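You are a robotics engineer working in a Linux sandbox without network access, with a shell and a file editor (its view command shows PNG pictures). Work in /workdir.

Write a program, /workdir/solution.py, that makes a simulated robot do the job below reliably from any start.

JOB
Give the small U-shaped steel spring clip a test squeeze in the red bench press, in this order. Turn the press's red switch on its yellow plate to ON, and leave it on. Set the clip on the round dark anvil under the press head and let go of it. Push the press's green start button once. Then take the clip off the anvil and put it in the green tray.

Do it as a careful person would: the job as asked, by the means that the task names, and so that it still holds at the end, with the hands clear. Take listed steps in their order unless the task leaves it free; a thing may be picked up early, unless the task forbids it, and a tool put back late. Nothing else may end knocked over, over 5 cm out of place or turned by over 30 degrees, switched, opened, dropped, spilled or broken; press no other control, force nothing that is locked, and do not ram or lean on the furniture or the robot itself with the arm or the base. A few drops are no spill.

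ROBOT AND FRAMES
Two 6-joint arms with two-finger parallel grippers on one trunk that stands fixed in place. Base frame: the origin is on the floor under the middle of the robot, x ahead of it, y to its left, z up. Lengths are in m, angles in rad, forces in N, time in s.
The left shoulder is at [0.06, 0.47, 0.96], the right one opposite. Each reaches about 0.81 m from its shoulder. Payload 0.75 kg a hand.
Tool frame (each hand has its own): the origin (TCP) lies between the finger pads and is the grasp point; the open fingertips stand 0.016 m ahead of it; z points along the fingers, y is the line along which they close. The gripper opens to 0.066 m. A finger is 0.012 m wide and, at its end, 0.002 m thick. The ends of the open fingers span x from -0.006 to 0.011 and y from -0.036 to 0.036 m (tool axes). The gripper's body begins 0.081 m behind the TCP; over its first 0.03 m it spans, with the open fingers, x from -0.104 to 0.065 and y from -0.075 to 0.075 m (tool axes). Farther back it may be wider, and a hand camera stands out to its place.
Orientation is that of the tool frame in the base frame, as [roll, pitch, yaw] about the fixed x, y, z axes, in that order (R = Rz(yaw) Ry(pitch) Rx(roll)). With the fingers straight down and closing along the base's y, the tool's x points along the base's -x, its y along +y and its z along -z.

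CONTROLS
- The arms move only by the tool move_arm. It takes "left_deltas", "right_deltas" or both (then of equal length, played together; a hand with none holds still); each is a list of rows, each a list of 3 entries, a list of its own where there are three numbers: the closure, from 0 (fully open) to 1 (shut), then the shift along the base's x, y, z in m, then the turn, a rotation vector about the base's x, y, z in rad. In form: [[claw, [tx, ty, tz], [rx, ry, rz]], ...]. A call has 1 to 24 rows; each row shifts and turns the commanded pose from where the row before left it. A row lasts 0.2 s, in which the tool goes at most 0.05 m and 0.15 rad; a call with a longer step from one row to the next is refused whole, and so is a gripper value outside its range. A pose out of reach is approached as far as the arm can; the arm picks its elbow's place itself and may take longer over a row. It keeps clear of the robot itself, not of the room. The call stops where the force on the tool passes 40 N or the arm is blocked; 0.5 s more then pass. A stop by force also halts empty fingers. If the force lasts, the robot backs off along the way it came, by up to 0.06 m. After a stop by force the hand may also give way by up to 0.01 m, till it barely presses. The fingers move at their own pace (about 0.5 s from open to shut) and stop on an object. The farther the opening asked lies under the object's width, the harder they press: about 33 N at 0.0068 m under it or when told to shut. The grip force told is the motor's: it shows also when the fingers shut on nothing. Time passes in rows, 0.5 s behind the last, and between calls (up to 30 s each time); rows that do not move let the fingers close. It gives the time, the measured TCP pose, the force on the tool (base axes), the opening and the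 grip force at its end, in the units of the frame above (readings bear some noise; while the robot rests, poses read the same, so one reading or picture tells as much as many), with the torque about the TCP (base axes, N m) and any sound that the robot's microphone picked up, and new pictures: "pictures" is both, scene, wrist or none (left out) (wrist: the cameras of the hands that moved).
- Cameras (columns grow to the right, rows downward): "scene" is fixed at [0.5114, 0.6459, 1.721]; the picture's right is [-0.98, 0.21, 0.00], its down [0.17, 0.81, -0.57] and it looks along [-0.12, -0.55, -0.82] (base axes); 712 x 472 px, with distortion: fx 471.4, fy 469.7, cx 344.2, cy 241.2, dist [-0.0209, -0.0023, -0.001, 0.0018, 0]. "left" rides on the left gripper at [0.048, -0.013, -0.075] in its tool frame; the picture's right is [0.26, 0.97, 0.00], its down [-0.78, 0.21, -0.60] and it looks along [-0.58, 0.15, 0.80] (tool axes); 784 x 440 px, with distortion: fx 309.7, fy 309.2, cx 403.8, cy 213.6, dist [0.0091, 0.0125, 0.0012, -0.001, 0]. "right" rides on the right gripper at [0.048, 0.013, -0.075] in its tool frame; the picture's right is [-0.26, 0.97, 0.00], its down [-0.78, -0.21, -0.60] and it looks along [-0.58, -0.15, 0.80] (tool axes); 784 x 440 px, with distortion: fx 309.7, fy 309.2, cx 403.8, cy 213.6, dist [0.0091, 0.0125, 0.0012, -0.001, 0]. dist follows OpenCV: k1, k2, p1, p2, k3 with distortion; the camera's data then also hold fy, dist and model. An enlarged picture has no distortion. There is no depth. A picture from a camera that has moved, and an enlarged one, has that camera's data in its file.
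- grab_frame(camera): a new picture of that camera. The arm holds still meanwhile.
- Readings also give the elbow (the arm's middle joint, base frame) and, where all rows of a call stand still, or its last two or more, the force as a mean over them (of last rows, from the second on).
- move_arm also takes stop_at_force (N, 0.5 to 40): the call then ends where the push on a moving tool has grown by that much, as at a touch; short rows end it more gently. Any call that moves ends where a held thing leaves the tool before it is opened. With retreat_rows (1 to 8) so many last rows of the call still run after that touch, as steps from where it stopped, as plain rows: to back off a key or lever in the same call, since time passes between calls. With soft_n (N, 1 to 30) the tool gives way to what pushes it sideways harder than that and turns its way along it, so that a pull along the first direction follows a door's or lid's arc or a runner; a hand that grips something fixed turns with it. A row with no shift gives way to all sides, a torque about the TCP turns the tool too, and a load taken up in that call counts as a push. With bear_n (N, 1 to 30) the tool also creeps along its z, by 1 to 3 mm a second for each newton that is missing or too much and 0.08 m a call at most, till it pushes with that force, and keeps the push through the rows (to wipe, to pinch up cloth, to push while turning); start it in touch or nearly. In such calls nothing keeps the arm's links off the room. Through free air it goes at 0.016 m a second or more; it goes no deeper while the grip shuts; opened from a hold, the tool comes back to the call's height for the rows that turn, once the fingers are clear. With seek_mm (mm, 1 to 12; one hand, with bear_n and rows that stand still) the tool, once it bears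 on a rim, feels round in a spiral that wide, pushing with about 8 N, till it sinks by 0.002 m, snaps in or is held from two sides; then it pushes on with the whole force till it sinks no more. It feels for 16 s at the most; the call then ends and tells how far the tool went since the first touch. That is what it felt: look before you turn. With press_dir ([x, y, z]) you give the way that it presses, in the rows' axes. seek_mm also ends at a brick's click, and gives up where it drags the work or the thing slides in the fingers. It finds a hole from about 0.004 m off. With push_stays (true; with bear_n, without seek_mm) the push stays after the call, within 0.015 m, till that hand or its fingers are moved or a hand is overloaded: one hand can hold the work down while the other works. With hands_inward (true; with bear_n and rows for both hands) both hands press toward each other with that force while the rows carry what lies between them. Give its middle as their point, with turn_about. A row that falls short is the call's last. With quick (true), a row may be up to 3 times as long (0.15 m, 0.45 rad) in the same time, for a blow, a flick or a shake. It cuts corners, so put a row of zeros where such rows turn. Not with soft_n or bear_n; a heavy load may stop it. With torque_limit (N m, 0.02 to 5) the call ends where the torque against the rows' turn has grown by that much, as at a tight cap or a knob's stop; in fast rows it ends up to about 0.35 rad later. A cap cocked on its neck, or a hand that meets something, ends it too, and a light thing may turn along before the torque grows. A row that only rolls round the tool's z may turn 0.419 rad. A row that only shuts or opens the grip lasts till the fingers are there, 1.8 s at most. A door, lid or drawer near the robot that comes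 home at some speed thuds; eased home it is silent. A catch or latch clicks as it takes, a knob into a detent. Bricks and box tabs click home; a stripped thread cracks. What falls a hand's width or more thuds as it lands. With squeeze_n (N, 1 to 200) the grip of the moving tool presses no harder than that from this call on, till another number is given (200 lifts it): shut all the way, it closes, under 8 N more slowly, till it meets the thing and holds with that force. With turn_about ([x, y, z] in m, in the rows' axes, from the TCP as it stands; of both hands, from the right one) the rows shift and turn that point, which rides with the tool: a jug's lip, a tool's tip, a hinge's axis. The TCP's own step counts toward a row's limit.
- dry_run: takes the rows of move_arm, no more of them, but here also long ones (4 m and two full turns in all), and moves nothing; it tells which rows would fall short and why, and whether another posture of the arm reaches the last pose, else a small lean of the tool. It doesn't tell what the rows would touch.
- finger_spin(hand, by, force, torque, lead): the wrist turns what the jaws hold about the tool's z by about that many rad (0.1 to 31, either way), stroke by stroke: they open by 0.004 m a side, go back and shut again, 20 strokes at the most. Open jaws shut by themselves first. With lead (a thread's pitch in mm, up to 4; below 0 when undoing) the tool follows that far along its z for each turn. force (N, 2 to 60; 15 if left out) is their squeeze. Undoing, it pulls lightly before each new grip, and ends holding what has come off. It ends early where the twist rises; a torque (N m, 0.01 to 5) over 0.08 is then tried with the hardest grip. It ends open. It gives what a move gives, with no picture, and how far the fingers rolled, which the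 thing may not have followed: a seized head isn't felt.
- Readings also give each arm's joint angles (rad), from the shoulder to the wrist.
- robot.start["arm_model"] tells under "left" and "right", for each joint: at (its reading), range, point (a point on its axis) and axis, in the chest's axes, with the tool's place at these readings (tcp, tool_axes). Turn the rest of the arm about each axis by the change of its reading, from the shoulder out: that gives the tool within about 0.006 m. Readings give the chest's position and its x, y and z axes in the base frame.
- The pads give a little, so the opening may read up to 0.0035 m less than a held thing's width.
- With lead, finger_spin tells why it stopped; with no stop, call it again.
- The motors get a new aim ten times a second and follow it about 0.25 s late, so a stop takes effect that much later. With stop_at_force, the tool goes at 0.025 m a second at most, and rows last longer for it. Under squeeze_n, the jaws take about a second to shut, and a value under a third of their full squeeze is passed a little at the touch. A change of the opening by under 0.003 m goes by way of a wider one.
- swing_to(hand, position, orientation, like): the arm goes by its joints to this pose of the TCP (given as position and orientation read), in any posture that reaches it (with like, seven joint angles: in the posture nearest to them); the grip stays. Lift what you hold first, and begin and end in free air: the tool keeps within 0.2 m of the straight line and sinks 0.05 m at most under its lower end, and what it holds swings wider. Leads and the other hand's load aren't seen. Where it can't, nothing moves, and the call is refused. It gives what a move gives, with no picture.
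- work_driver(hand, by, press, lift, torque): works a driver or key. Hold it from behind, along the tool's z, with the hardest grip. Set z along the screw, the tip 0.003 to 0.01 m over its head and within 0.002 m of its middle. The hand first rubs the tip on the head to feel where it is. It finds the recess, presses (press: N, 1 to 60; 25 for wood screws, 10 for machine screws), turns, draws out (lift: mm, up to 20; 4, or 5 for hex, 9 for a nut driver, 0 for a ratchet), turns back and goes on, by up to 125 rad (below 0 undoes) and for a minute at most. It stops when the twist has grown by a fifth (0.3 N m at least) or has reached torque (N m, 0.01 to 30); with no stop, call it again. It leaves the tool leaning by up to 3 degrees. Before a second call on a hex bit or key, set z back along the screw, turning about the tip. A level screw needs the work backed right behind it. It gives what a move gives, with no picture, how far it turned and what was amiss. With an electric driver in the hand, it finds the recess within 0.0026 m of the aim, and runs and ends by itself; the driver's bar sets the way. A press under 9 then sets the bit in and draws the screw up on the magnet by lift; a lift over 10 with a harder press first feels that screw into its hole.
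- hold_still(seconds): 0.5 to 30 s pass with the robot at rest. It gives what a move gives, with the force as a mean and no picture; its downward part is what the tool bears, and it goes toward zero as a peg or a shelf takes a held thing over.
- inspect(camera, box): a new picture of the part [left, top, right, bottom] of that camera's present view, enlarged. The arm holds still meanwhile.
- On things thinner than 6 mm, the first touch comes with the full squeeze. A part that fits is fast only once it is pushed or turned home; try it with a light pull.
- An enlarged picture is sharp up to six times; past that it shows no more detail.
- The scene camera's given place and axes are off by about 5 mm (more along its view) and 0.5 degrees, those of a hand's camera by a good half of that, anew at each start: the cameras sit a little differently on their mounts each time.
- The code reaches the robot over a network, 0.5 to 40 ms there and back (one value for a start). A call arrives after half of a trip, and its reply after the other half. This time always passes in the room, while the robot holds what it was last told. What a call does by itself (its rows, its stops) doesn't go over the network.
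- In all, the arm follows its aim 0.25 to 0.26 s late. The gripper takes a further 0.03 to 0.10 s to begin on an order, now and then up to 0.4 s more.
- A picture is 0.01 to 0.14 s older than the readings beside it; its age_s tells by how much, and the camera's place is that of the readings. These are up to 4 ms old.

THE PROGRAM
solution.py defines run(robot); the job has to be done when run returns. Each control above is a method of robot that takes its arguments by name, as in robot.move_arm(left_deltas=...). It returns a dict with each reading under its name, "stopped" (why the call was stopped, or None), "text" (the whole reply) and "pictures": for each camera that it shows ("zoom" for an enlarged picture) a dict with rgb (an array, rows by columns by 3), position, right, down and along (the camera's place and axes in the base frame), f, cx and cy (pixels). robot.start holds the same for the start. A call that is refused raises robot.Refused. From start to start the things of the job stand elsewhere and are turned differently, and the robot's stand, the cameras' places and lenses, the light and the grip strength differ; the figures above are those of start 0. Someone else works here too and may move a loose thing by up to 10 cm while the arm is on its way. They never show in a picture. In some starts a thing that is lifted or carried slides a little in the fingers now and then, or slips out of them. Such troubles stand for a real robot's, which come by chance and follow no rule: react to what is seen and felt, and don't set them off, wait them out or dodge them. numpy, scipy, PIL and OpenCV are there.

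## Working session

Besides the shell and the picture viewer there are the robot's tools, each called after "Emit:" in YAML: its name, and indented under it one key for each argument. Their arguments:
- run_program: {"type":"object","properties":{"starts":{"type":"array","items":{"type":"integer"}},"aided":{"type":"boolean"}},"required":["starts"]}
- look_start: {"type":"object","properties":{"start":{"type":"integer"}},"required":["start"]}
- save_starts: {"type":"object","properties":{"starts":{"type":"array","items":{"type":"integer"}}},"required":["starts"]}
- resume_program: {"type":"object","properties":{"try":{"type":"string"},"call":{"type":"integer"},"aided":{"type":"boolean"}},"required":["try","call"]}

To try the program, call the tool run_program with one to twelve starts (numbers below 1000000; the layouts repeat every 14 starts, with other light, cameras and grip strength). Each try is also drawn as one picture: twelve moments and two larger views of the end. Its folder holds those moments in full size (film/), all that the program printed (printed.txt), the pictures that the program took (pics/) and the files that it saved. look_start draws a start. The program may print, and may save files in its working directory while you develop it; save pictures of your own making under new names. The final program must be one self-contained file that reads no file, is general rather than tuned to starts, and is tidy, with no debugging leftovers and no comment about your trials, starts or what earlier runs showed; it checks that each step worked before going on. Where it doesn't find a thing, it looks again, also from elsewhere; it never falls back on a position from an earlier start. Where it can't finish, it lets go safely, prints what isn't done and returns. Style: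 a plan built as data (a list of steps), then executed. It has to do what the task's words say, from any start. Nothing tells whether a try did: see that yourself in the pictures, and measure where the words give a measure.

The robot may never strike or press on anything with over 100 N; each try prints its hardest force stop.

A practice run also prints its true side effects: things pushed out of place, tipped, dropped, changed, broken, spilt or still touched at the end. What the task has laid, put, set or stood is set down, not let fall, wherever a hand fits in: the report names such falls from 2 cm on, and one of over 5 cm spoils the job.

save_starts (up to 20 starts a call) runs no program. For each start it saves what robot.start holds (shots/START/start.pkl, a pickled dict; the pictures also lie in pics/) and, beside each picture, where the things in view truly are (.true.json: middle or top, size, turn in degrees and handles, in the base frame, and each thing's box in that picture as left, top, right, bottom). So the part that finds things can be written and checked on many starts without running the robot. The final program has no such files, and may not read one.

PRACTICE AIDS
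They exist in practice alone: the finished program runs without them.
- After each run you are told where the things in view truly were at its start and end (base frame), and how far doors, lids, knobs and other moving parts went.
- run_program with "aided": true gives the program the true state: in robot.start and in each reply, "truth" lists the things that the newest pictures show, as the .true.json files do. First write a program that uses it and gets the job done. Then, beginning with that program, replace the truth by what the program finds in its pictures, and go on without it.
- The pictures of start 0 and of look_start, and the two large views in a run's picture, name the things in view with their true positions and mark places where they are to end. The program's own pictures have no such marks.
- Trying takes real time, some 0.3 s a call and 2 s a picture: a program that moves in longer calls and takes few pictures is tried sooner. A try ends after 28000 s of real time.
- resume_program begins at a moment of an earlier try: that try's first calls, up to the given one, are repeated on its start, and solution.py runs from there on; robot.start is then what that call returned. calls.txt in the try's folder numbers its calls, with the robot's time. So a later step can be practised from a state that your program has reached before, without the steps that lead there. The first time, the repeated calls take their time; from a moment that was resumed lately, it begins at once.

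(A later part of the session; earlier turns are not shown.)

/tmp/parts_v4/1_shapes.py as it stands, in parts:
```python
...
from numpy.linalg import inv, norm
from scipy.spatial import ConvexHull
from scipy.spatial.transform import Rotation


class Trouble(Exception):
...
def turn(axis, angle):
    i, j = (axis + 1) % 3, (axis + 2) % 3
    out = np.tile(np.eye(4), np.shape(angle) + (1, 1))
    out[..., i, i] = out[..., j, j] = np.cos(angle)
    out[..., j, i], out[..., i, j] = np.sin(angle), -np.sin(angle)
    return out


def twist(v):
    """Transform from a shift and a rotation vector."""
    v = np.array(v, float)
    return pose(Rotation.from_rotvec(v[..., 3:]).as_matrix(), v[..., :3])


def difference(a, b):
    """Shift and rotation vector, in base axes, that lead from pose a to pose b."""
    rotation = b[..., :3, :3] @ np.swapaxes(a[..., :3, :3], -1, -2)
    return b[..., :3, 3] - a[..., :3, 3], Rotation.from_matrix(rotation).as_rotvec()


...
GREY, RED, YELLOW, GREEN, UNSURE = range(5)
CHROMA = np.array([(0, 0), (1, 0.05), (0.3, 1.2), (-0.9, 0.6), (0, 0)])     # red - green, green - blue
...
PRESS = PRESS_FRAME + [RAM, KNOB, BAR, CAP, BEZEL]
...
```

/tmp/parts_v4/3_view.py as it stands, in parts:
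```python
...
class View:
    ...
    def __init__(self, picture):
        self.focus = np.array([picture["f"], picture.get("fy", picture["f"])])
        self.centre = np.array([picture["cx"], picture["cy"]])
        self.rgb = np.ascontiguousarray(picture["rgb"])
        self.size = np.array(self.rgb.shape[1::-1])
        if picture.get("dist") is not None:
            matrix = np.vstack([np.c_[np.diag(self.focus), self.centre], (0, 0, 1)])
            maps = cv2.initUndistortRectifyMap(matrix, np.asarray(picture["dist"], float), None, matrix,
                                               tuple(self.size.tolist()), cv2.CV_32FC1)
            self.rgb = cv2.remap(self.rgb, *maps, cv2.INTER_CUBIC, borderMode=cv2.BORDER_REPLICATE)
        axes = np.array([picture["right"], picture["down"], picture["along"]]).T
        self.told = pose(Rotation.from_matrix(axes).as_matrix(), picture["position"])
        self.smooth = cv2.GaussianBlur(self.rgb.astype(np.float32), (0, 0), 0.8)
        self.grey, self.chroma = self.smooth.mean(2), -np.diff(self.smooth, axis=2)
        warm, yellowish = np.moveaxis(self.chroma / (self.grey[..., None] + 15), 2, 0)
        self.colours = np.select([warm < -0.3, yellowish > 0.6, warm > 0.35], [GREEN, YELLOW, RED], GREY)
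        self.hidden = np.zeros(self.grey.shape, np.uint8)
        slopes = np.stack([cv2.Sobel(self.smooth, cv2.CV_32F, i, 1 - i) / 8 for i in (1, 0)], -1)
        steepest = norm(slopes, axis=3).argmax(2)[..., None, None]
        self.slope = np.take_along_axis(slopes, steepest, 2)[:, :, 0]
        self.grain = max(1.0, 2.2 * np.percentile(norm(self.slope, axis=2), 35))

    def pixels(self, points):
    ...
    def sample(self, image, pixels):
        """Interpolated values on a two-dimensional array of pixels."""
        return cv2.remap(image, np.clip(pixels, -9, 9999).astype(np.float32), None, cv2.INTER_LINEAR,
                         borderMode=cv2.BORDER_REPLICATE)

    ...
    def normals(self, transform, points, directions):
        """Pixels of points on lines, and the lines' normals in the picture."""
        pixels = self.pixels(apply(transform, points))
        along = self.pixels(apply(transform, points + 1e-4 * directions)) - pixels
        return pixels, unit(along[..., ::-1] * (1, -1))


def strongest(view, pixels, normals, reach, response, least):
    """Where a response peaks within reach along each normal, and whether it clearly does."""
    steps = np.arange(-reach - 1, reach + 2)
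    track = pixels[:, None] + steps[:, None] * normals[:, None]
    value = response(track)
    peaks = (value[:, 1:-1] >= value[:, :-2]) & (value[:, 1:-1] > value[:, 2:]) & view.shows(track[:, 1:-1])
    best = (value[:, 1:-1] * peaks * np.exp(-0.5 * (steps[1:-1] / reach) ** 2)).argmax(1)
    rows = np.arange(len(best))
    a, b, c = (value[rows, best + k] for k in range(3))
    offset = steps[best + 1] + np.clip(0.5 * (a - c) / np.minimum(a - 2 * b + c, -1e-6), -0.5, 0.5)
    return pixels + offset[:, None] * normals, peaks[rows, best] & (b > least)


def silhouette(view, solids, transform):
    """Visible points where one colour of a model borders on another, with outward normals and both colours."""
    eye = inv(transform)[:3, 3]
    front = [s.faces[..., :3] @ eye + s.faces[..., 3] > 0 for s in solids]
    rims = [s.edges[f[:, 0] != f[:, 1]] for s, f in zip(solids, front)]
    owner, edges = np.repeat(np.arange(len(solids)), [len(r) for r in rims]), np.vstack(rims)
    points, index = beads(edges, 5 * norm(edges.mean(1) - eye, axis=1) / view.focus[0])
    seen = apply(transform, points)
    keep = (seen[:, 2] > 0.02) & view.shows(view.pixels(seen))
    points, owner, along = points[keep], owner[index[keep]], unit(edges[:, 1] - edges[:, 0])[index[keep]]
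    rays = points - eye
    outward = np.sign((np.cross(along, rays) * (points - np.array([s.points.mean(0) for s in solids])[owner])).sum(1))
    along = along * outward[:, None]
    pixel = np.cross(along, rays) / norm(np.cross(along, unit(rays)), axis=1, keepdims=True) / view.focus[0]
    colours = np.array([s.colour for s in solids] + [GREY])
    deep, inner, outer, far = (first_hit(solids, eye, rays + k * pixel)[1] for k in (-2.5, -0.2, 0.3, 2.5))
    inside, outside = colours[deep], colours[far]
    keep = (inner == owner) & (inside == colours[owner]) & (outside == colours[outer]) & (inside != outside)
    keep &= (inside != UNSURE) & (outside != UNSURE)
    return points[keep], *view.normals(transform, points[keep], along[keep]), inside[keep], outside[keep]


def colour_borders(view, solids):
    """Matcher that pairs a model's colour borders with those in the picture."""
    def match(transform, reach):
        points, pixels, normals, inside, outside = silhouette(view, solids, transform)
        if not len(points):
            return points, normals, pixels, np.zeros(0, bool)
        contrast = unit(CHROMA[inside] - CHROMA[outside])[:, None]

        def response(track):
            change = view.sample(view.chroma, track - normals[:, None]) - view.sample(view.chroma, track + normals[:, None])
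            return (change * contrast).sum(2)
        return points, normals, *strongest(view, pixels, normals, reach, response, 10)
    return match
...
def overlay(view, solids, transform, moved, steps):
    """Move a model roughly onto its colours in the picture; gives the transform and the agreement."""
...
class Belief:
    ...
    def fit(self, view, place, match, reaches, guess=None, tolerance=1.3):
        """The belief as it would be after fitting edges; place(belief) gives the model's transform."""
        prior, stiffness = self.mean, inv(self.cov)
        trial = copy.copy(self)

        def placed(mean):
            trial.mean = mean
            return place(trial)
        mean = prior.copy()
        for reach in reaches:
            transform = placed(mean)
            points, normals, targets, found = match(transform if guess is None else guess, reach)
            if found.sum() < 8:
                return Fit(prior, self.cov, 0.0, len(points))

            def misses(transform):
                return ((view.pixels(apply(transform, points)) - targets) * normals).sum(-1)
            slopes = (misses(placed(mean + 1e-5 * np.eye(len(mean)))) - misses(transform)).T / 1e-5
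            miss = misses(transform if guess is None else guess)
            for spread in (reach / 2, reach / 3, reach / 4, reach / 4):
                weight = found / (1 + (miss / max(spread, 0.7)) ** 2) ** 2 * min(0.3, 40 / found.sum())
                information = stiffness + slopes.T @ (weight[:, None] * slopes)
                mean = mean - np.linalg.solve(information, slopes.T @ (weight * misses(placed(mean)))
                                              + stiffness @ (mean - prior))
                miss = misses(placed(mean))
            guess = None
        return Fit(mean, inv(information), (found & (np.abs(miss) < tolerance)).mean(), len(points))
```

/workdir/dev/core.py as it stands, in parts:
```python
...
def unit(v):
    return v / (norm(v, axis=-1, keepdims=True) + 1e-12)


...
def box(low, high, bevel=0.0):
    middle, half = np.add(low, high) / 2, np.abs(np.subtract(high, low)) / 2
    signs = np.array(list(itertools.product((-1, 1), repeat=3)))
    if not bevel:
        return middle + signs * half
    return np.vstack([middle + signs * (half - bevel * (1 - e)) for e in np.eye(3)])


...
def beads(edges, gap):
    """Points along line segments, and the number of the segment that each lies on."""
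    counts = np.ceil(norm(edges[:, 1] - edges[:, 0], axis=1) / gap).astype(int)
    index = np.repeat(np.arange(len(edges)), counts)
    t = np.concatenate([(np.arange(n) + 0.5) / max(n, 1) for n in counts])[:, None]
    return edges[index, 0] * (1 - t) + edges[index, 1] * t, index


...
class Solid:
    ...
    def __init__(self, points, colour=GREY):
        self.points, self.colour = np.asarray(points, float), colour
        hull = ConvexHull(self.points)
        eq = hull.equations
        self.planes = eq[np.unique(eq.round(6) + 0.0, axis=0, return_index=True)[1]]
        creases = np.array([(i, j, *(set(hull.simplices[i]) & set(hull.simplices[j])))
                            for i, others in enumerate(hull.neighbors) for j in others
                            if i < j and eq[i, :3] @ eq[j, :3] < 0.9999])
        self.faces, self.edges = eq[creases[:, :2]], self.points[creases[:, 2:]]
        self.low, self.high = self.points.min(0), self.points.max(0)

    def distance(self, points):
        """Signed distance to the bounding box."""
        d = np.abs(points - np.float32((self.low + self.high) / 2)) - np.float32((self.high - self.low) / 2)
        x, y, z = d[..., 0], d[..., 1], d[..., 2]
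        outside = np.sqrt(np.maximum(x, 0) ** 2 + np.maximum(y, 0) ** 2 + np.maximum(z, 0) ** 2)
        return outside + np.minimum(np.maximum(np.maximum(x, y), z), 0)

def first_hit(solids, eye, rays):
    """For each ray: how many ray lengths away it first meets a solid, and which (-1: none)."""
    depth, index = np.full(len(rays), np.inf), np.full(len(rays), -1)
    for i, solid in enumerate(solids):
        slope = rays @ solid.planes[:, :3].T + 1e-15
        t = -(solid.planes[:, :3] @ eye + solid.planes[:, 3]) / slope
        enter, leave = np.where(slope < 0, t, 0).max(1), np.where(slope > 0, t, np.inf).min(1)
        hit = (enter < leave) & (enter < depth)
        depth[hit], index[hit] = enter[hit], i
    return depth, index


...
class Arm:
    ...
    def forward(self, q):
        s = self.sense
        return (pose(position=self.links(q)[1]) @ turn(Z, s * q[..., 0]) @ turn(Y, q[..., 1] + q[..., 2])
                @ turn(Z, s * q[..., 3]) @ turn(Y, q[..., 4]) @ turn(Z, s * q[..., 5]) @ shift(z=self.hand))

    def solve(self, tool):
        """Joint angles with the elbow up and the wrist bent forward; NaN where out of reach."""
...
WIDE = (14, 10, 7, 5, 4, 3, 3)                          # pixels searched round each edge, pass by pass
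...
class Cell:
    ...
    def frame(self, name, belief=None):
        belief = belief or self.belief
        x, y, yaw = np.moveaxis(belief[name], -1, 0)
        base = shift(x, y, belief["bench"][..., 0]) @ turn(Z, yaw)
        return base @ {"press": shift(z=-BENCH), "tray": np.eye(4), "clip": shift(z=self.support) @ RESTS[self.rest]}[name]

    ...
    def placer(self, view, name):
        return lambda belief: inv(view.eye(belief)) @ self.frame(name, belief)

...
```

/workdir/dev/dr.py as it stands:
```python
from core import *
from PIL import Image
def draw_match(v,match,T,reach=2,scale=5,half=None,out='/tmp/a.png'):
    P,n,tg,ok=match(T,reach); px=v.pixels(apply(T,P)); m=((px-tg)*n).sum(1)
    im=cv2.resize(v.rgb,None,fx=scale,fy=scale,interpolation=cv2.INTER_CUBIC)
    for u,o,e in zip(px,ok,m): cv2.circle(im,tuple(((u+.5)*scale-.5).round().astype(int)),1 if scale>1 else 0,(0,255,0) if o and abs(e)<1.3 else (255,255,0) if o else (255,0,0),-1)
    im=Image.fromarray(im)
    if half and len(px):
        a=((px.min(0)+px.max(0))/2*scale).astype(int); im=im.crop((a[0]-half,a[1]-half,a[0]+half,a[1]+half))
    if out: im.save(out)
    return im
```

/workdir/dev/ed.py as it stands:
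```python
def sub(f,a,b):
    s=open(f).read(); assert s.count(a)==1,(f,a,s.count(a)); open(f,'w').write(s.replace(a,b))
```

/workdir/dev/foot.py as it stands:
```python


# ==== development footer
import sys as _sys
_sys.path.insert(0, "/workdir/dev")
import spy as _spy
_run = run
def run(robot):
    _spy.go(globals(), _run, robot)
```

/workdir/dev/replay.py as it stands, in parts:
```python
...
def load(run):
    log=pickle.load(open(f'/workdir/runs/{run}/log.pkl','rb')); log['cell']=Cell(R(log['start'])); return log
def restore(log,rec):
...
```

```bash
cd /workdir && cat runs/014_start9/log.txt | cut -c1-150 | head -150
```

```text
   2 c0     0.0 ===== find the press, the tray and the clip
  12 c1     0.0 find press #1 True [ 511.3 -127.    -0. ] t6.6
  12 c1     0.0 travel left (0.24,0.47,1.17) h0 d90 q[  0 -29  96   0 113   0]
  16 c2     5.3      move_arm l 12 claw 0.00 w 66.1 F [ 8.4 -1.   8.2] 
  17 c3     6.1      move_arm l 1 claw 0.00 w 66.1 F [ 8.1  1.8 10.3] 
  17 c3     6.1   settled [-0.1 -1.7  0.4] [ 0.2 -0.   0.1]
  17 c3     6.1 travel right (0.24,-0.47,1.17) h0 d90 q[  0 -29  96   0 113   0]
  20 c4     9.3      move_arm r 12 claw 0.00 w 65.9 F [9.3 1.4 9.1] 
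  21 c5    10.1      move_arm r 1 claw 0.00 w 65.9 F [ 9.8 -2.1 12.6] 
  21 c5    10.1   settled [ 0.1  0.4 -0.1] [-0.6 -0.1  0.1]
  24 c6    10.1 find press #2 True [ 511.7 -127.6   -0.1] t1.7
  26 c6    10.1 find tray #2 True [739.1 310.6 -34.2] t1.6
  26 c6    10.1 == locate_clip
  44 c7    10.1 clip #3 None True q 0.61 0.75 171 rest 0 err [-0.1  3.   0. ] yaw -0.9 (true [-52. 204. -79.] 132.0 tilt 0) t15.4
  51 c8    10.1 clip #4 None True q 0.79 0.86 172 rest 0 err [-0.1  3.2  0. ] yaw -0.7 (true [-52. 204. -79.] 132.0 tilt 0) t1.9
  51 c8    10.1 ===== turn the switch to ON
  54 c8    10.1 travel right (0.33,-0.16,1.13) h15 d60 q[ 58  -4  86 -20  76  44]
  61 c9    24.9      move_arm r 11 claw 0.00 w 65.9 F [ -7.5 -12.4  -7.7] 
  62 c10   25.7      move_arm r 1 claw 0.00 w 65.9 F [ -9.  -11.5 -10.7] 
  62 c10   25.7   settled [-0.7 -1.5  0.5] [-0.1  0.   0. ]
  68 c11   25.7 press #5 True ['0.94/378', '0.94/378'] moved [ 2.4 -9.3 -3.8] [-1.1 -0.8  0.1] dq [-0.2 -0.1  0.5 -1.1  0.  -0.4] lens [-2.8  0.  -3.7
  68 c11   25.7 travel right (0.33,-0.01,0.96) h-10 d45 q[ 75  32  74 -47  76 -82]
  81 c12   32.3      move_arm r 13 claw 0.00 w 65.9 F [ -6.2 -17.3  -6.8] 
  84 c13   35.5      move_arm r 13 claw 0.00 w 65.9 F [ -5.5 -20.1  -1.2] 
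  84 c14   36.3      move_arm r 1 claw 0.00 w 65.9 F [ 4.9 24.5 -1.5] 
  84 c14   36.3   settled [-0.5  2.   1. ] [ 0.6 -0.1  0.3]
  88 c15   36.3 press #6 True ['0.94/137', '0.95/137'] moved [1.2 2.7 1. ] [ 0.4 -0.1  0.2] dq [-0.3 -0.2  0.3 -1.1 -0.4 -0.6] lens [-2.8  0.  -3.7] t
  88 c15   36.3 switch #6 -44 true 0.0
  89 c16   38.9      move_arm r 2 claw 1.00 w 0.0 F [ 5.6 24.  -0.5] 
  92 c17   41.6      move_arm r 11 claw 1.00 w 0.0 F [0.2 5.  5.4] 
  93 c18   42.5      move_arm r 1 claw 1.00 w 0.0 F [ -6.4 -14.    2. ] 
  94 c19   43.5      move_arm r 2 claw 1.00 w 0.0 F [ 9.3 20.5 -5.1] 
  94 c19   43.5   settled [0.7 0.5 0. ] [-0.  -0.1  0. ]
  95 c20   44.6      move_arm r 3 claw 1.00 w 0.0 F [ 7.2 22.6 -3.4] 
  95 c20   44.6    touch err [-0.1  0.4 -0.2 -0.2 -0.  -0.1] [ 1.4  0.5 -1.9] {'er switch': 0.0, 'rt button': -0.0, 'ivet snap': 0.0}
  96 c21   45.4      move_arm r 1 claw 1.00 w 0.0 F [ 6.7 22.9 -3.7] 
  96 c21   45.4    touch err [-0.2  0.5 -0.4 -0.   0.4 -0.2] [ 2.1 -1.3 -2.6] {'er switch': 12.3, 'rt button': -0.0, 'ivet snap': 0.0}
  97 c22   46.4      move_arm r 2 claw 1.00 w 0.0 F [ 7.8 21.7 -4.2] 
  97 c22   46.4    touch err [-0.2  0.7 -0.4 -0.1  0.1 -0.1] [ 2.5 -0.5 -4. ] {'er switch': 36.2, 'rt button': -0.0, 'ivet snap': 0.0}
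  98 c23   47.4      move_arm r 2 claw 1.00 w 0.0 F [ 6.1 21.4 -4.3] 
  98 c23   47.4    touch err [-0.3  0.7 -0.6 -0.   0.5 -0.1] [ 3.1 -1.4 -3. ] {'er switch': 57.5, 'rt button': -0.0, 'ivet snap': 0.0}
  99 c24   48.4      move_arm r 2 claw 1.00 w 0.0 F [ 6.2 22.1 -2.1] 
  99 c24   48.4    touch err [-0.5  0.8 -0.4 -0.   0.4 -0.3] [ 3.9 -2.6 -4.9] {'er switch': 79.1, 'rt button': -0.0, 'ivet snap': 0.0}
 100 c25   49.3      move_arm r 2 claw 1.00 w 0.0 F [0.1 9.3 7.4] {'heard': 'click'}
 100 c25   49.3    touch err [-0.6  0.6 -0.1  0.3  0.4 -0.2] [ 3.4 -4.3 -4.9] {'er switch': 90.0, 'rt button': -0.0, 'ivet snap': 0.0}
 102 c26   50.7      move_arm r 4 claw 1.00 w 0.0 F [ 0.8 -1.5 -8.5] 
 103 c27   52.0      move_arm r 2 claw 0.00 w 66.1 F [ 1.8  8.1 -4.9] 
 106 c28   52.0 press #7 True ['0.92/210', '0.92/210'] moved [0.8 0.2 0.2] [-0.  -0.1 -0. ] dq [-0.3 -0.1  0.1 -1.2 -0.2 -0.5] lens [-2.8 -0.  -3.4] t
 106 c28   52.0 switch #7 42 true 90.0
 106 c28   52.0 ===== set the clip on the anvil
 109 c29   52.0 tray [739.3 313.6 -34.2] ['0.97/115'] t2.6
 122 c29   52.0 PLAN left w44 (0.46,0.08,0.90) h-49 d75 q[44 34 72  2 59 -6] -> (0.39,0.08,0.90) h15 d75 q[ 55  32  76 -15  68  76] tot 4.7 t12.5
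 122 c29   52.0 == pick
 122 c29   52.0 travel right (0.24,-0.47,1.17) h0 d90 q[  0 -29  96   0 113   0]
 129 c30   62.6      move_arm r 14 claw 0.00 w 66.1 F [13.9 11.1  5. ] 
 132 c31   65.7      move_arm r 13 claw 0.00 w 66.1 F [10.7  0.5  9.1] 
 132 c32   66.5      move_arm r 1 claw 0.00 w 66.1 F [ -7.7  -1.4 -12.5] 
 132 c32   66.5   settled [-0.1  0.6 -0.9] [-0.2 -0.1 -0. ]
 132 c32   66.5 travel left (0.32,-0.04,1.11) h-30 d50 q[ 71  25  54 -27  71  43]
 137 c33   71.4      move_arm l 19 claw 0.00 w 66.1 F [-6.1 19.1 -8. ] 
 138 c34   72.2      move_arm l 1 claw 0.00 w 66.1 F [ -6.8  20.7 -10.6] 
 138 c34   72.2   settled [-1.   0.3 -0.3] [ 0.2 -0.3  0.4]
 141 c35   72.2 press #9 True ['0.88/326', '0.89/326'] moved [-0.5 -6.6  1.9] [ 2.1 -3.8 -2.2] dq [ 1.3  0.6 -0.2 -3.5 -0.4 -1.7] lens [ 1.9 -0.5  1.7
 141 c35   72.2 travel left (0.45,0.10,0.97) h-49 d75 q[43 27 71  1 68 -6]
 147 c36   77.3      move_arm l 8 claw 0.00 w 66.1 F [ 0.8 -1.9  5.9] 
 148 c37   78.1      move_arm l 1 claw 0.00 w 66.1 F [ 1.9 -0.4 -7.7] 
 149 c38   78.9      move_arm l 1 claw 0.00 w 66.1 F [ 17.7 -15.2   3.2] 
 149 c38   78.9   settled [ 0.3  0.4 -2.1] [0.1 0.  0.2]
 151 c39   78.9 press #10 True ['0.95/176', '0.95/176'] moved [-0.7 -0.   2. ] [-0.2  0.  -0.1] dq [ 1.2  0.4 -0.2 -3.3 -0.3 -1.9] lens [ 2.  -0.6  1.
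 152 c39   78.9 clip #10 left True q 0.50 0.69 171 rest 0 err [-0.   1.5  0. ] yaw -0.4 (true [-52. 204. -79.] 132.0 tilt 0) t0.9
 155 c40   82.9      move_arm l 7 claw 0.00 w 66.1 F [ 1.8 -1.9  5.5] 
 155 c40   82.9   settled [ 1.7 -0.4  1.9] [-0.2 -0.2  0.4]
 159 c41   82.9 press #11 True ['1.00/125', '1.00/125'] moved [-0.4  0.4 -0.6] [-0.1  0.   0. ] dq [ 1.2  0.5 -0.1 -3.2 -0.6 -2. ] lens [ 2.  -0.6  1.
 163 c41   82.9 clip #11 left True q 0.75 0.82 178 rest 0 err [-0.5  1.8  0. ] yaw -0.3 (true [-52. 204. -79.] 132.0 tilt 0) t4.1
 166 c42   87.2      move_arm l 6 claw 0.00 w 66.1 F [-1.4  1.4  4.5] 
 166 c42   87.2   settled [ 0.6 -0.6  1.4] [-0.   0.  -0.1]
 168 c43   88.8      move_arm l 2 claw 1.00 w 42.8 F [-0.6  1.9  6. ] 
 172 c44   91.8      move_arm l 12 claw 1.00 w 42.8 F [ 0.2 -0.9 -9.2] 
 172 c44   91.8 == put
 172 c44   91.8 travel left (0.37,0.07,0.97) h15 d75 q[ 57  27  70 -15  78  75]
 180 c45   98.3      move_arm l 21 claw 1.00 w 42.8 F [-3.9  7.3 -1.7] 
 182 c46   99.2      move_arm l 1 claw 1.00 w 42.8 F [-9.  12.2 -3.8] 
 182 c46   99.2   settled [-2.8  0.7 -3.3] [ 0.6  0.3 -0.4]
 184 c47   99.2 held #12 True q 0.70 0.89 142 slid [-0.6  0.2  0.9] [-0.   1.1  0. ] t0.7
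 184 c47   99.2 press #12 True ['0.90/60', '0.90/60'] moved [-0.5 -0.6  0.8] [-0.  -0.1 -0.1] dq [ 1.3  0.5 -0.2 -3.3 -0.5 -2.1] lens [ 2.  -0.6  1.9]
 188 c48  102.8      move_arm l 8 claw 1.00 w 42.8 F [ 0.3 -2.5  5.5] 
 188 c48  102.8   settled [ 0.8  0.6 -0.1] [ 0.5 -0.1 -0.1]
 191 c49  102.8 held #13 True q 0.72 0.90 143 slid [-0.  0.  0.] [0. 0. 0.] t1.4
 192 c49  102.8 press #13 True ['0.79/47', '0.79/47'] moved [ 0.3  0.1 -0.1] [0. 0. 0.] dq [ 1.3  0.5 -0.3 -3.3 -0.5 -2.1] lens [ 2.  -0.6  1.9] t1.1
 194 c50  105.4      move_arm l 4 claw 1.00 w 42.8 F [ 0.3 -2.7  6.1] 
 194 c50  105.4   settled [-0.7  0.5 -0.2] [0.1 0.4 0.2]
 196 c51  106.3      move_arm l 2 claw 1.00 w 42.8 F [ 2.5 -3.   8.6] 
 196 c51  106.3    touch err [-0.   0.2  0.1  0.2 -0.4 -0.1] [-0.1 -0.6 -2.5] {'er switch': 90.0, 'rt button': -0.0, 'ivet snap': 0.0}
 197 c52  107.5      move_arm l 2 claw 0.00 w 66.0 F [ 0.4 -1.9  5.8] 
 199 c53  110.5      move_arm l 12 claw 0.00 w 66.0 F [ 0.9 -1.2 -8.8] 
 205 c54  110.5 press #14 True ['0.91/68', '0.91/68'] moved [ 0.1 -0.3 -0.3] [ 0.  -0.   0.1] dq [ 1.3  0.6 -0.3 -3.3 -0.5 -2. ] lens [ 2.  -0.6  1.9]
 210 c54  110.5 clip #14 left True q 0.60 0.77 162 rest 0 err [-1.   0.8  0. ] yaw -0.7 (true [-119.  199.  -79.] -165.0 tilt 0) t5.1
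 213 c55  110.5 tray [739.2 314.6 -34.2] ['0.98/115'] t3.2
 242 c55  110.5 PLAN right w44 (0.39,0.08,0.89) h14 d25 q[ 73  47  72 -79  52 108] -> (0.50,-0.12,0.99) h-0 d25 q[ 53  22  95 -80  47 105] tot 1.4 t29
 242 c55  110.5 == pick
 242 c55  110.5 travel left (0.24,0.47,1.17) h0 d90 q[  0 -29  96   0 113   0]
 253 c56  126.5      move_arm l 16 claw 0.00 w 66.0 F [ 8.3 -0.8  8.7] 
 254 c57  127.2      move_arm l 1 claw 0.00 w 66.0 F [ 8.2  1.5 10.1] 
 254 c57  127.2   settled [ 0.3 -1.6 -0.5] [-0.   0.4 -0.1]
 254 c57  127.2 travel right (0.32,0.06,0.93) h14 d25 q[ 80  38  81 -77  58 110]
 259 c58  132.0      move_arm r 18 claw 0.00 w 66.1 F [-0.4  1.8  5.9] 
 261 c59  133.6      move_arm r 5 claw 0.00 w 66.1 F [ -4.4 -18.2   3.2] 
 261 c59  133.6   settled [0.  2.5 4.8] [ 0.4 -0.   0.1]
 266 c60  133.6 press #16 True ['0.79/221', '0.79/221'] moved [-3.1 -0.4 -0.4] [ 0.1  0.  -0.3] dq [ 0.2  0.2 -0.2 -1.   0.3 -0.2] lens [-2.8 -0.  -3.
 268 c60  133.6 clip #16 right True q 0.67 0.75 192 rest 0 err [0.2 0.5 0. ] yaw 0.9 (true [-119.  199.  -79.] -165.0 tilt 0) t1.6
 271 c61  138.4      move_arm r 7 claw 0.00 w 66.1 F [ -5.5 -16.6   4.4] 
 271 c61  138.4   settled [-1.1 -1.3  2. ] [-0.2 -0.   0.3]
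 275 c62  138.4 press #17 True ['0.65/154', '0.65/154'] moved [-0.1  0.6  0.1] [0.1 0.1 0. ] dq [ 0.2  0.2 -0.2 -0.9  0.4 -0.2] lens [-2.8 -0.  -3.4] 
 279 c62  138.4 clip #17 right True q 0.79 0.83 185 rest 0 err [0.3 0.7 0. ] yaw -179.9 (true [-119.  199.  -79.] -165.0 tilt 0) t4.4
 282 c63  142.5      move_arm r 5 claw 0.00 w 66.1 F [ -7.4 -19.8   4.3] 
 282 c63  142.5   settled [0.2 1.7 1. ] [-0.2 -0.  -0.4]
 283 c64  143.7      move_arm r 2 claw 1.00 w 42.9 F [ -5.3 -14.9   4.1] 
 286 c65  146.6      move_arm r 12 claw 1.00 w 42.9 F [ 5.8 21.  -8.4] 
 286 c65  146.6 == put
 286 c65  146.6 travel right (0.44,-0.12,1.03) h-0 d25 q[ 60  14 101 -76  54 104]
 296 c66  151.9      move_arm r 8 claw 1.00 w 42.9 F [-0.1  0.2 -8.8] 
 299 c67  154.2      move_arm r 9 claw 1.00 w 42.9 F [ 7.8 18.2 -2.3] 
 299 c67  154.2   settled [-1.  -0.5 -4.1] [-0.3  0.4  0.3]
 303 c68  154.2 held #18 True q 0.74 0.90 147 slid [5.1 0.1 1.1] [-0.  -4.2 -0. ] t3.0
 306 c68  154.2 press #18 True ['0.89/224', '0.89/224'] moved [ 0.5 -1.2 -0.6] [ 0.1 -0.  -0.1] dq [ 0.   0.2 -0.  -1.1  0.3 -0. ] lens [-2.8 -0.  -3.
 310 c69  158.4      move_arm r 7 claw 1.00 w 42.9 F [-10.9 -12.4  -0.8] 
 310 c69  158.4   settled [ 0.4  0.4 -0.3] [-0.4  0.1 -0. ]
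 314 c70  158.4 held #19 True q 0.76 0.92 146 slid [-0.  -0.   0.1] [ 0.  -0.2 -0. ] t2.2
 317 c70  158.4 press #19 True ['0.86/248', '0.86/248'] moved [-0.   0.1 -0.3] [-0.1 -0.1  0.1] dq [ 0.1  0.2  0.1 -1.3  0.4  0.1] lens [-2.8 -0.  -3.
 320 c71  161.8      move_arm r 4 claw 1.00 w 42.9 F [-11.2 -12.6   0.4] 
 320 c71  161.8   settled [0.2 0.6 1.5] [ 0.2 -0.1 -0.2]
 322 c72  162.7      move_arm r 2 claw 1.00 w 42.9 F [1.1 2.7 7.2] 
 322 c72  162.7    touch err [ 0.1  0.2  0.1  0.4  0.4 -0. ] [-0.8 -1.2 -2.6] {'er switch': 90.0, 'rt button': -0.0, 'ivet snap': 0.0}
 323 c73  164.5      move_arm r 2 claw 0.00 w 65.8 F [ 0.7  0.2 -1. ] 
 326 c74  167.5      move_arm r 12 claw 0.00 w 65.8 F [10.3 14.3 -1.8] 
 330 c75  167.5 press #20 True ['0.94/408', '0.94/408'] moved [-0.2 -0.1 -0.2] [-0. -0. -0.] dq [ 0.1  0.2  0.1 -1.3  0.4  0.2] lens [-2.8  0.1 -3.8] 
 333 c75  167.5 clip #20 right True q 0.70 0.79 179 rest 0 err [2.6 0.4 0. ] yaw -1.5 (true [ 2.  1. 21.] -179.0 tilt 0) t2.4
 337 c76  167.5 tray [738.3 313.7 -34.3] ['0.98/115'] t3.8
 337 c76  167.5 ===== push the start button
 337 c76  167.5 travel right (0.31,-0.13,0.94) h-0 d30 q[ 77  13 118 -73  62 123]
 354 c77  175.2      move_arm r 2 claw 0.00 w 65.8 F [ 8.  14.9 -2.2] 
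 356 c78  176.5      move_arm r 4 claw 0.00 w 65.8 F [2.1 0.8 5.4] 
 356 c79  177.3      move_arm r 1 claw 0.00 w 65.8 F [ -5.8 -12.6   2.8] 
 356 c79  177.3   settled [-0.9  1.4  0.8] [ 0.2 -0.1 -0.1]
 366 c80  177.3 press #22 True ['0.81/464', '0.81/464'] moved [-0.6  0.6 -0.4] [ 0.  -0.   0.1] dq [ 0.2  0.3  0.1 -1.4  0.4  0.2] lens [-2.8  0.1 -3.
 366 c80  177.3 ram gap 1.00 true 0.0
 368 c81  180.4      move_arm r 2 claw 1.00 w 0.2 F [ -2.8 -10.8   2.2] 
 370 c82  183.2      move_arm r 11 claw 1.00 w 0.2 F [ -6.6 -12.3   4.5] 
 371 c83  183.9      move_arm r 1 claw 1.00 w 0.2 F [ 1.8 -2.6 -9.4] 
 371 c83  183.9   settled [-1.2  0.3  2. ] [-0.  -0.2  0.4]
```

```bash
cd /workdir && cat > /tmp/a.py <<'E'
import sys; sys.path.insert(0,'/workdir/dev')
from replay import *
log=load('014_start9')
for r in log['recs'][:5]:
    p=r['pic']; print(r['kind'],r['no'],p['rgb'].shape,{k:np.round(v,3).tolist() if not isinstance(v,(str,type(None))) else v for k,v in p.items() if k!='rgb'})
E
python3 /tmp/a.py | cut -c1-420; grep -c search_by_hand runs/01[345]_*/log.txt | grep -v ":0"; cat dev/t1.py | head -30; python3 - <<'E'
import json,glob,pickle
import numpy as np
for i in range(20):
    T={t['name']:t for f in glob.glob(f'/workdir/shots/{i}/pics/*.true.json') for t in (lambda j:j if isinstance(j,list) else j.get('things',j))(json.load(open(f)))}
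    s=pickle.load(open(f'/workdir/shots/{i}/start.pkl','rb'))
    a=T['rivet anvil']['top'] if 'rivet anvil' in T else T['rivet snap']['centre']
    u=T.get('u-shaped spacer')
    print(i,np.round(a,2),u and np.round(np.subtract(u['centre'],a),2),u and u['yaw'],np.round(s['pictures']['scene']['position'],2))
E
```

```text
find 1 (472, 712, 3) {'position': [0.518, 0.708, 1.799], 'right': [-0.996, 0.092, 0.0], 'down': [0.076, 0.82, -0.568], 'along': [-0.052, -0.565, -0.823], 'f': 496.2, 'cx': 344.2, 'cy': 241.2, 'fy': 494.4, 'dist': [-0.021, -0.002, -0.001, 0.002, 0.0], 'model': 'radial', 'age_s': 0.04}
find 2 (472, 712, 3) {'position': [0.518, 0.708, 1.799], 'right': [-0.996, 0.092, 0.0], 'down': [0.076, 0.82, -0.568], 'along': [-0.052, -0.565, -0.823], 'f': 496.2, 'cx': 344.2, 'cy': 241.2, 'fy': 494.4, 'dist': [-0.021, -0.002, -0.001, 0.002, 0.0], 'model': 'radial', 'age_s': 0.033}
find 2 (472, 712, 3) {'position': [0.518, 0.708, 1.799], 'right': [-0.996, 0.092, 0.0], 'down': [0.076, 0.82, -0.568], 'along': [-0.052, -0.565, -0.823], 'f': 496.2, 'cx': 344.2, 'cy': 241.2, 'fy': 494.4, 'dist': [-0.021, -0.002, -0.001, 0.002, 0.0], 'model': 'radial', 'age_s': 0.033}
clip 3 (475, 712, 3) {'position': [0.518, 0.708, 1.799], 'right': [-0.996, 0.092, 0.0], 'down': [0.076, 0.82, -0.568], 'along': [-0.052, -0.565, -0.823], 'f': 1986.3, 'cx': 304.9, 'cy': 197.5, 'age_s': 0.036}
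clip 4 (475, 712, 3) {'position': [0.518, 0.708, 1.799], 'right': [-0.996, 0.092, 0.0], 'down': [0.076, 0.82, -0.568], 'along': [-0.052, -0.565, -0.823], 'f': 2895.0, 'cx': 357.3, 'cy': 229.4, 'age_s': 0.047}
runs/015_start20/log.txt:69
runs/015_start21/log.txt:1
import sys,pickle,json,time; sys.path.insert(0,'/workdir/dev')
from core import *
import core
np.set_printoptions(precision=1,suppress=True,linewidth=170)
class R:
    def __init__(s,start): s.start=start
    def grab_frame(s,camera): return s.start
def truth(i): return {t['name']:t for t in json.load(open(f'shots/{i}/pics/000_scene.true.json'))['things']}
if __name__=='__main__':
  for i in (map(int,sys.argv[1:]) if len(sys.argv)>1 else range(20)):
    c=Cell(R(pickle.load(open(f'shots/{i}/start.pkl','rb')))); T=truth(i); v=c.scene_view(); out=[]
    ad=c.belief.adopt
    def adopt(f): out.append('%.2f/%d'%(f.share,f.count)); ad(f)
    c.belief.adopt=adopt
    t=time.time(); a=c.find(v,'press'); t1=time.time(); b=c.find(v,'tray'); t2=time.time()
    P=c.frame('press'); Tr=c.frame('tray')
    print(i,a,b,out,'press',(P[:3,3]-T['rivet anvil']['top'])*1e3 if 'rivet anvil' in T else None,'%.1f'%np.degrees(c.belief['press'][2]),
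      'tray',(Tr[:2,3]-(T['kit tray'].get('top') or T['kit tray']['centre'])[:2])*1e3,'%.1f'%((np.degrees(c.belief['tray'][2])-T['kit tray']['yaw']+90)%180-90),'t %.1f %.1f'%(t1-t,t2-t1))
0 [ 0.51 -0.17  0.96] [-0.06  0.22 -0.08] 97.0 [0.51 0.65 1.72]
1 [ 0.41 -0.02  0.96] [-0.09  0.21 -0.08] 40.0 [-0.56  0.63  2.03]
2 [ 0.51 -0.12  0.96] [-0.14  0.34 -0.08] 48.0 [ 0.49 -1.01  2.18]
3 [ 0.51 -0.07  0.96] [ 0.01  0.28 -0.08] -163.0 [0.56 0.79 1.84]
4 [ 0.41 -0.22  0.96] [-0.03  0.23 -0.08] 113.0 [0.48 0.73 1.67]
5 [ 0.61 -0.22  0.96] [-0.08  0.37 -0.08] -107.0 [0.61 1.21 1.68]
6 [ 0.51 -0.07  0.96] [-0.15  0.2  -0.08] 81.0 [0.52 1.   2.02]
7 [ 0.51 -0.22  0.96] [ 0.05  0.16 -0.08] 70.0 [0.37 0.72 1.66]
8 [ 0.56 -0.07  0.96] [-0.1   0.29 -0.08] -1.0 [0.27 1.04 1.49]
9 [ 0.51 -0.12  0.96] [-0.05  0.2  -0.08] 132.0 [0.52 0.71 1.8 ]
10 [ 0.51 -0.22  0.96] [-0.13  0.4  -0.08] -69.0 [0.58 0.8  1.66]
11 [ 0.51 -0.17  0.96] [ 0.05  0.32 -0.08] -26.0 [ 0.17 -0.52  1.74]
12 [ 0.51 -0.22  0.96] [-0.    0.18 -0.08] -50.0 [0.43 0.61 1.67]
13 [ 0.51 -0.12  0.96] [-0.15  0.3  -0.08] -116.0 [0.21 0.86 1.57]
14 [ 0.51 -0.17  0.96] [-0.06  0.22 -0.08] 97.0 [0.47 1.22 2.22]
15 [ 0.41 -0.02  0.96] [-0.09  0.21 -0.08] 40.0 [-0.46  0.52  1.64]
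16 [ 0.51 -0.12  0.96] [-0.14  0.34 -0.08] 48.0 [ 0.3  -0.53  1.59]
17 [ 0.51 -0.07  0.96] [ 0.01  0.28 -0.08] -164.0 [0.2  1.3  1.77]
18 [ 0.41 -0.22  0.96] [-0.03  0.23 -0.08] 113.0 [-0.22 -0.48  1.49]
19 [ 0.61 -0.22  0.96] [-0.08  0.37 -0.08] -107.0 [0.25 0.69 1.71]
```

```bash
cd /workdir && cat > /tmp/e.py <<'E'
import sys; sys.path.insert(0,'/workdir/dev')
from ed import sub
f='parts/1_shapes.py'
sub(f,'''    t = np.concatenate([(np.arange(n) + 0.5) / max(n, 1) for n in counts])[:, None]
''','''    t = ((np.cumsum(counts)[index] - np.arange(len(index)) - 0.5) / counts[index])[:, None]
''')
sub(f,'''        self.low, self.high = self.points.min(0), self.points.max(0)

    def distance(self, points):
        """Signed distance to the bounding box."""
        d = np.abs(points - np.float32((self.low + self.high) / 2)) - np.float32((self.high - self.low) / 2)
        x, y, z = d[..., 0], d[..., 1], d[..., 2]
''','''        self.low, self.high = self.points.min(0), self.points.max(0)
        self.middle, self.half = (self.low + self.high) / 2, (self.high - self.low) / 2
        self.radius = norm(self.points - self.middle, axis=1).max()

    def distance(self, points):
        """Signed distance to the bounding box."""
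        x, y, z = (np.abs(points[..., i] - float(self.middle[i])) - float(self.half[i]) for i in (X, Y, Z))
''')
sub(f,'''    for i, solid in enumerate(solids):
        slope = rays @ solid.planes[:, :3].T + 1e-15
        t = -(solid.planes[:, :3] @ eye + solid.planes[:, 3]) / slope
        enter, leave = np.where(slope < 0, t, 0).max(1), np.where(slope > 0, t, np.inf).min(1)
        hit = (enter < leave) & (enter < depth)
        depth[hit], index[hit] = enter[hit], i
    return depth, index
''','''    directions = np.ascontiguousarray(unit(rays).T)
    for i, solid in enumerate(solids):
        to_middle, outside = solid.middle - eye, solid.planes[:, :3] @ eye + solid.planes[:, 3]
        near = np.flatnonzero(np.einsum("k,kn", to_middle, directions) ** 2 > to_middle @ to_middle - solid.radius ** 2)
        closing = np.einsum("pk,kn->pn", -solid.planes[:, :3] / outside[:, None], directions[:, near])
        enter, leave = closing[outside > 0].min(0, initial=1e9), closing[outside <= 0].max(0, initial=1e-9)
        hit = (enter > leave) & (enter * depth[near] > 1)       # these are inverse distances
        depth[near[hit]], index[near[hit]] = 1 / enter[hit], i
    return depth / norm(rays, axis=1), index
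''')
E
python3 /tmp/e.py && cp dev/core.py /tmp/core_old.py && bash dev/build.sh foot.py && cat > /tmp/a.py <<'E'
import sys,time; sys.path.insert(0,'/workdir/dev'); sys.path.insert(0,'/tmp')
import core,core_old,numpy as np
rng=np.random.default_rng(0)
for eye in ([-.3,0.05,.1],[0,1,1],[-.1,0,.02]):
    eye=np.array(eye); rays=rng.normal(size=(9000,3))*.15-eye
    t=time.process_time(); a=core.first_hit(core.PRESS,eye,rays); t1=time.process_time(); b=core_old.first_hit(core_old.PRESS,eye,rays); t2=time.process_time()
    ok=b[1]>=0; print((a[1]==b[1]).mean(),np.abs(a[0][ok]-b[0][ok]).max(),ok.mean(),t1-t,t2-t1)
E
python3 /tmp/a.py
```

```text
1.0 1.496474055784347e-10 0.32155555555555554 0.010761542000000013 0.17508748900000004
1.0 1.7861268020169518e-12 0.5256666666666666 0.014640940999999907 0.14305279199999998
0.9988888888888889 inf 0.4092222222222222 0.01882357400000001 0.14192301699999987/workdir/dev/core.py:140: RuntimeWarning: divide by zero encountered in divide
  closing = np.einsum("pk,kn->pn", -solid.planes[:, :3] / outside[:, None], directions[:, near])
/workdir/dev/core.py:140: RuntimeWarning: invalid value encountered in divide
  closing = np.einsum("pk,kn->pn", -solid.planes[:, :3] / outside[:, None], directions[:, near])
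```

```bash
cd /workdir && cat > /tmp/e.py <<'E'
import sys; sys.path.insert(0,'/workdir/dev')
from ed import sub
f='parts/1_shapes.py'
sub(f,'''solid.planes[:, :3] @ eye + solid.planes[:, 3]
        near''','''solid.planes @ (*eye, 1) + 1e-12
        near''')
sub(f,'''    out = np.tile(np.eye(4), np.shape(angle) + (1, 1))
''','''    out = np.zeros(np.shape(angle) + (4, 4))
    out[..., axis, axis] = out[..., 3, 3] = 1
''')
sub(f,'''from scipy.spatial import ConvexHull
from scipy.spatial.transform import Rotation

''','''from scipy.sparse import csr_matrix
from scipy.sparse.csgraph import dijkstra
from scipy.spatial import ConvexHull
from scipy.spatial.transform import Rotation

cv2.setNumThreads(1)

''')
f='parts/3_view.py'
sub(f,'''        self.grey, self.chroma = self.smooth.mean(2), -np.diff(self.smooth, axis=2)
        warm, yellowish = np.moveaxis(self.chroma / (self.grey[..., None] + 15), 2, 0)
        self.colours = np.select([warm < -0.3, yellowish > 0.6, warm > 0.35], [GREEN, YELLOW, RED], GREY)
        self.hidden = np.zeros(self.grey.shape, np.uint8)
        slopes = np.stack([cv2.Sobel(self.smooth, cv2.CV_32F, i, 1 - i) / 8 for i in (1, 0)], -1)
        steepest = norm(slopes, axis=3).argmax(2)[..., None, None]
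        self.slope = np.take_along_axis(slopes, steepest, 2)[:, :, 0]
        self.grain = max(1.0, 2.2 * np.percentile(norm(self.slope, axis=2), 35))
''','''        red, green, blue = cv2.split(self.smooth)
        self.grey, self.chroma = (red + green + blue) / 3, cv2.merge([red - green, green - blue])
        warm, yellowish = (red - green) / (self.grey + 15), (green - blue) / (self.grey + 15)
        self.colours = np.select([warm < -0.3, yellowish > 0.6, warm > 0.35], [GREEN, YELLOW, RED], GREY)
        self.hidden = np.zeros(self.grey.shape, np.uint8)
        self.slope, steepest = np.zeros_like(self.chroma), np.zeros_like(self.grey)
        for channel in (red, green, blue):
            slope = [cv2.Sobel(channel, cv2.CV_32F, i, 1 - i, scale=1 / 8) for i in (1, 0)]
            steepest = np.maximum(steepest, cv2.magnitude(*slope))
            cv2.copyTo(cv2.merge(slope), np.uint8(cv2.magnitude(*slope) >= steepest), self.slope)
        self.grain = max(1.0, 2.2 * float(np.percentile(steepest[::2, ::2], 35)))
''')
sub(f,'''    steps = np.arange(-reach - 1, reach + 2)
''','''    if not len(pixels):
        return pixels, np.zeros(0, bool)
    steps = np.arange(-reach - 1, reach + 2)
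''')
sub(f,'''    deep, inner, outer, far = (first_hit(solids, eye, rays + k * pixel)[1] for k in (-2.5, -0.2, 0.3, 2.5))
''','''    beside = np.vstack([rays + k * pixel for k in (-2.5, -0.2, 0.3, 2.5)])
    deep, inner, outer, far = np.split(first_hit(solids, eye, beside)[1], 4)
''')
sub(f,'''        if not len(points):
            return points, normals, pixels, np.zeros(0, bool)
        contrast''','''        contrast''')
sub(f,'''        if not len(points):
            return points, normals, pixels, np.zeros(0, bool)

        def response(track):
            slope''','''
        def response(track):
            slope''')
sub(f,'''            change = view.sample(view.chroma, track - normals[:, None]) - view.sample(view.chroma, track + normals[:, None])
            return (change * contrast).sum(2)
''','''            inner, outer = (view.sample(view.chroma, track + side * normals[:, None]) for side in (-1, 1))
            return np.einsum("ntk,nk->nt", inner - outer, contrast)
''')
sub(f,'''unit(CHROMA[inside] - CHROMA[outside])[:, None]''','''unit(CHROMA[inside] - CHROMA[outside])''')
sub(f,'''            slopes = (misses(placed(mean + 1e-5 * np.eye(len(mean)))) - misses(transform)).T / 1e-5
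            miss = misses(transform if guess is None else guess)
''','''            start, at_start = mean, misses(transform)
            slopes = (misses(placed(mean + 1e-5 * np.eye(len(mean)))) - at_start).T / 1e-5
            miss = at_start if guess is None else misses(guess)
''')
sub(f,'''                information = stiffness + slopes.T @ (weight[:, None] * slopes)
                mean = mean - np.linalg.solve(information, slopes.T @ (weight * misses(placed(mean)))
                                              + stiffness @ (mean - prior))
                miss = misses(placed(mean))
''','''                information = stiffness + np.einsum("ni,nj->ij", slopes, weight[:, None] * slopes)
                mean = start - np.linalg.solve(information, (weight * at_start) @ slopes + stiffness @ (start - prior))
                miss = at_start + slopes @ (mean - start)
''')
E
python3 /tmp/e.py && bash dev/build.sh foot.py && cat > dev/t21.py <<'E'
# does the first press fit suffice?
from replay import *
rows=[]
for run in ['014_start9','014_start13','014_start4','015_start22','015_start31','015_start30','015_start26']:
    log=load(run)
    for rec in log['recs']:
        if rec['kind']!='press': continue
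        c,v,arm=restore(log,rec); place=c.placer(v,'press'); t=time.process_time(); th=time.thread_time()
        a=c.belief.fit(v,place,colour_borders(v,PRESS),WIDE); t1=time.process_time()
        sw=overlay(v,PRESS,place(c.belief),lambda t,v:twist((0,0,0,*v))@t,(.04,.04,.04))[0]; t2=time.process_time()
        b=c.belief.fit(v,place,colour_borders(v,PRESS),WIDE,sw)
        def rel(f): 
            k=copy.copy(c.belief); k.mean=f.mean; return inv(c.frame('press',k))@arm.forward(arm.reading+k[arm.side])
        rows.append((a.share,b.share,a.count,1e3*norm(difference(rel(a),rel(b))[0]),t1-t,t2-t1,(time.process_time()-t)/(time.thread_time()-th)))
        if rows[-1][3]>.7 or a.share<.7: print(run,rec['no'],np.round(rows[-1],2).tolist())
print(len(rows),np.mean(rows,0).round(2).tolist())
E
python3 dev/t21.py
```

```text
014_start9 17 [0.65, 0.65, 154.0, 0.0, 0.07, 0.18, 1.0]
014_start9 28 [0.61, 0.61, 82.0, 0.0, 0.06, 0.21, 1.0]
014_start9 29 [0.39, 0.39, 82.0, 0.0, 0.06, 0.19, 1.0]
014_start9 36 [0.0, 0.0, 5.0, 0.0, 0.01, 0.08, 1.0]
014_start13 28 [0.66, 0.67, 118.0, 0.03, 0.08, 0.18, 1.0]
014_start13 29 [0.64, 0.64, 101.0, 0.0, 0.04, 0.13, 1.0]
014_start13 37 [0.63, 0.63, 43.0, 0.01, 0.05, 0.18, 1.0]
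014_start13 38 [0.48, 0.48, 42.0, 0.01, 0.04, 0.25, 1.0]
014_start13 40 [0.0, 0.0, 0.0, 0.0, 0.0, 0.0, 1.0]
014_start13 41 [0.0, 0.0, 0.0, 0.0, 0.0, 0.0, 1.0]
014_start13 42 [0.0, 0.0, 0.0, 0.0, 0.0, 0.0, 1.0]
014_start4 9 [0.2, 0.84, 275.0, 14.55, 0.11, 0.31, 1.0]
014_start4 16 [0.0, 0.0, 0.0, 0.0, 0.0, 0.01, 1.0]
014_start4 17 [0.0, 0.0, 0.0, 0.0, 0.0, 0.01, 1.0]
014_start4 28 [0.0, 0.0, 0.0, 0.0, 0.0, 0.01, 1.0]
014_start4 29 [0.0, 0.0, 0.0, 0.0, 0.0, 0.01, 1.0]
014_start4 30 [0.0, 0.0, 0.0, 0.0, 0.0, 0.01, 1.0]
014_start4 35 [0.0, 0.0, 0.0, 0.0, 0.01, 0.09, 1.0]
014_start4 36 [0.0, 0.0, 0.0, 0.0, 0.01, 0.0, 1.0]
014_start4 37 [0.0, 0.0, 0.0, 0.0, 0.0, 0.07, 1.0]
015_start22 9 [0.6, 0.53, 15.0, 0.06, 0.04, 0.14, 1.0]
015_start22 10 [0.0, 0.0, 0.0, 0.0, 0.0, 0.13, 1.0]
015_start22 11 [0.94, 0.0, 16.0, 1.55, 0.05, 0.28, 1.0]
015_start22 12 [0.93, 0.0, 14.0, 1.33, 0.05, 0.26, 1.0]
015_start22 13 [0.94, 0.0, 16.0, 1.46, 0.04, 0.19, 1.0]
015_start22 32 [0.63, 0.64, 89.0, 0.02, 0.07, 0.22, 1.0]
015_start22 33 [0.6, 0.6, 95.0, 0.0, 0.06, 0.18, 1.0]
015_start22 39 [0.0, 0.0, 0.0, 0.0, 0.0, 0.0, 1.0]
015_start22 40 [0.0, 0.0, 0.0, 0.0, 0.0, 0.0, 1.0]
015_start22 41 [0.0, 0.0, 0.0, 0.0, 0.0, 0.0, 1.0]
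015_start31 17 [0.66, 0.66, 158.0, 0.01, 0.09, 0.48, 1.0]
015_start31 22 [0.7, 0.7, 396.0, 0.0, 0.09, 0.18, 1.0]
015_start31 31 [0.67, 0.67, 12.0, 0.0, 0.03, 0.12, 1.0]
015_start31 32 [0.0, 0.0, 10.0, 0.0, 0.0, 0.09, 1.0]
015_start31 34 [0.0, 0.0, 0.0, 0.0, 0.0, 0.0, 1.0]
015_start31 35 [0.0, 0.0, 0.0, 0.0, 0.0, 0.0, 1.0]
015_start31 36 [0.0, 0.0, 0.0, 0.0, 0.0, 0.0, 1.0]
015_start30 11 [0.0, 0.0, 0.0, 0.0, 0.0, 0.05, 1.0]
015_start30 12 [0.0, 0.0, 0.0, 0.0, 0.0, 0.05, 1.0]
015_start30 18 [0.7, 0.7, 426.0, 0.0, 0.09, 0.16, 1.0]
015_start30 23 [0.61, 0.61, 88.0, 0.02, 0.04, 0.12, 1.0]
015_start30 24 [0.4, 0.4, 86.0, 0.03, 0.04, 0.14, 1.0]
015_start30 31 [0.0, 0.0, 0.0, 0.0, 0.0, 0.0, 1.0]
015_start30 32 [0.0, 0.0, 0.0, 0.0, 0.0, 0.0, 1.0]
015_start30 33 [0.0, 0.0, 0.0, 0.0, 0.0, 0.0, 1.0]
015_start26 10 [1.0, 0.0, 33.0, 0.72, 0.06, 0.46, 1.0]
015_start26 12 [0.0, 0.0, 0.0, 0.0, 0.01, 0.2, 1.0]
015_start26 28 [0.64, 0.64, 168.0, 0.0, 0.05, 0.14, 1.0]
015_start26 31 [0.13, 0.85, 312.0, 20.99, 0.11, 0.27, 1.0]
015_start26 35 [0.0, 0.0, 0.0, 0.0, 0.0, 0.12, 1.0]
015_start26 36 [0.0, 0.0, 0.0, 0.0, 0.0, 0.09, 1.0]
186 [0.71, 0.67, 194.82, 0.23, 0.07, 0.19, 1.0]
```

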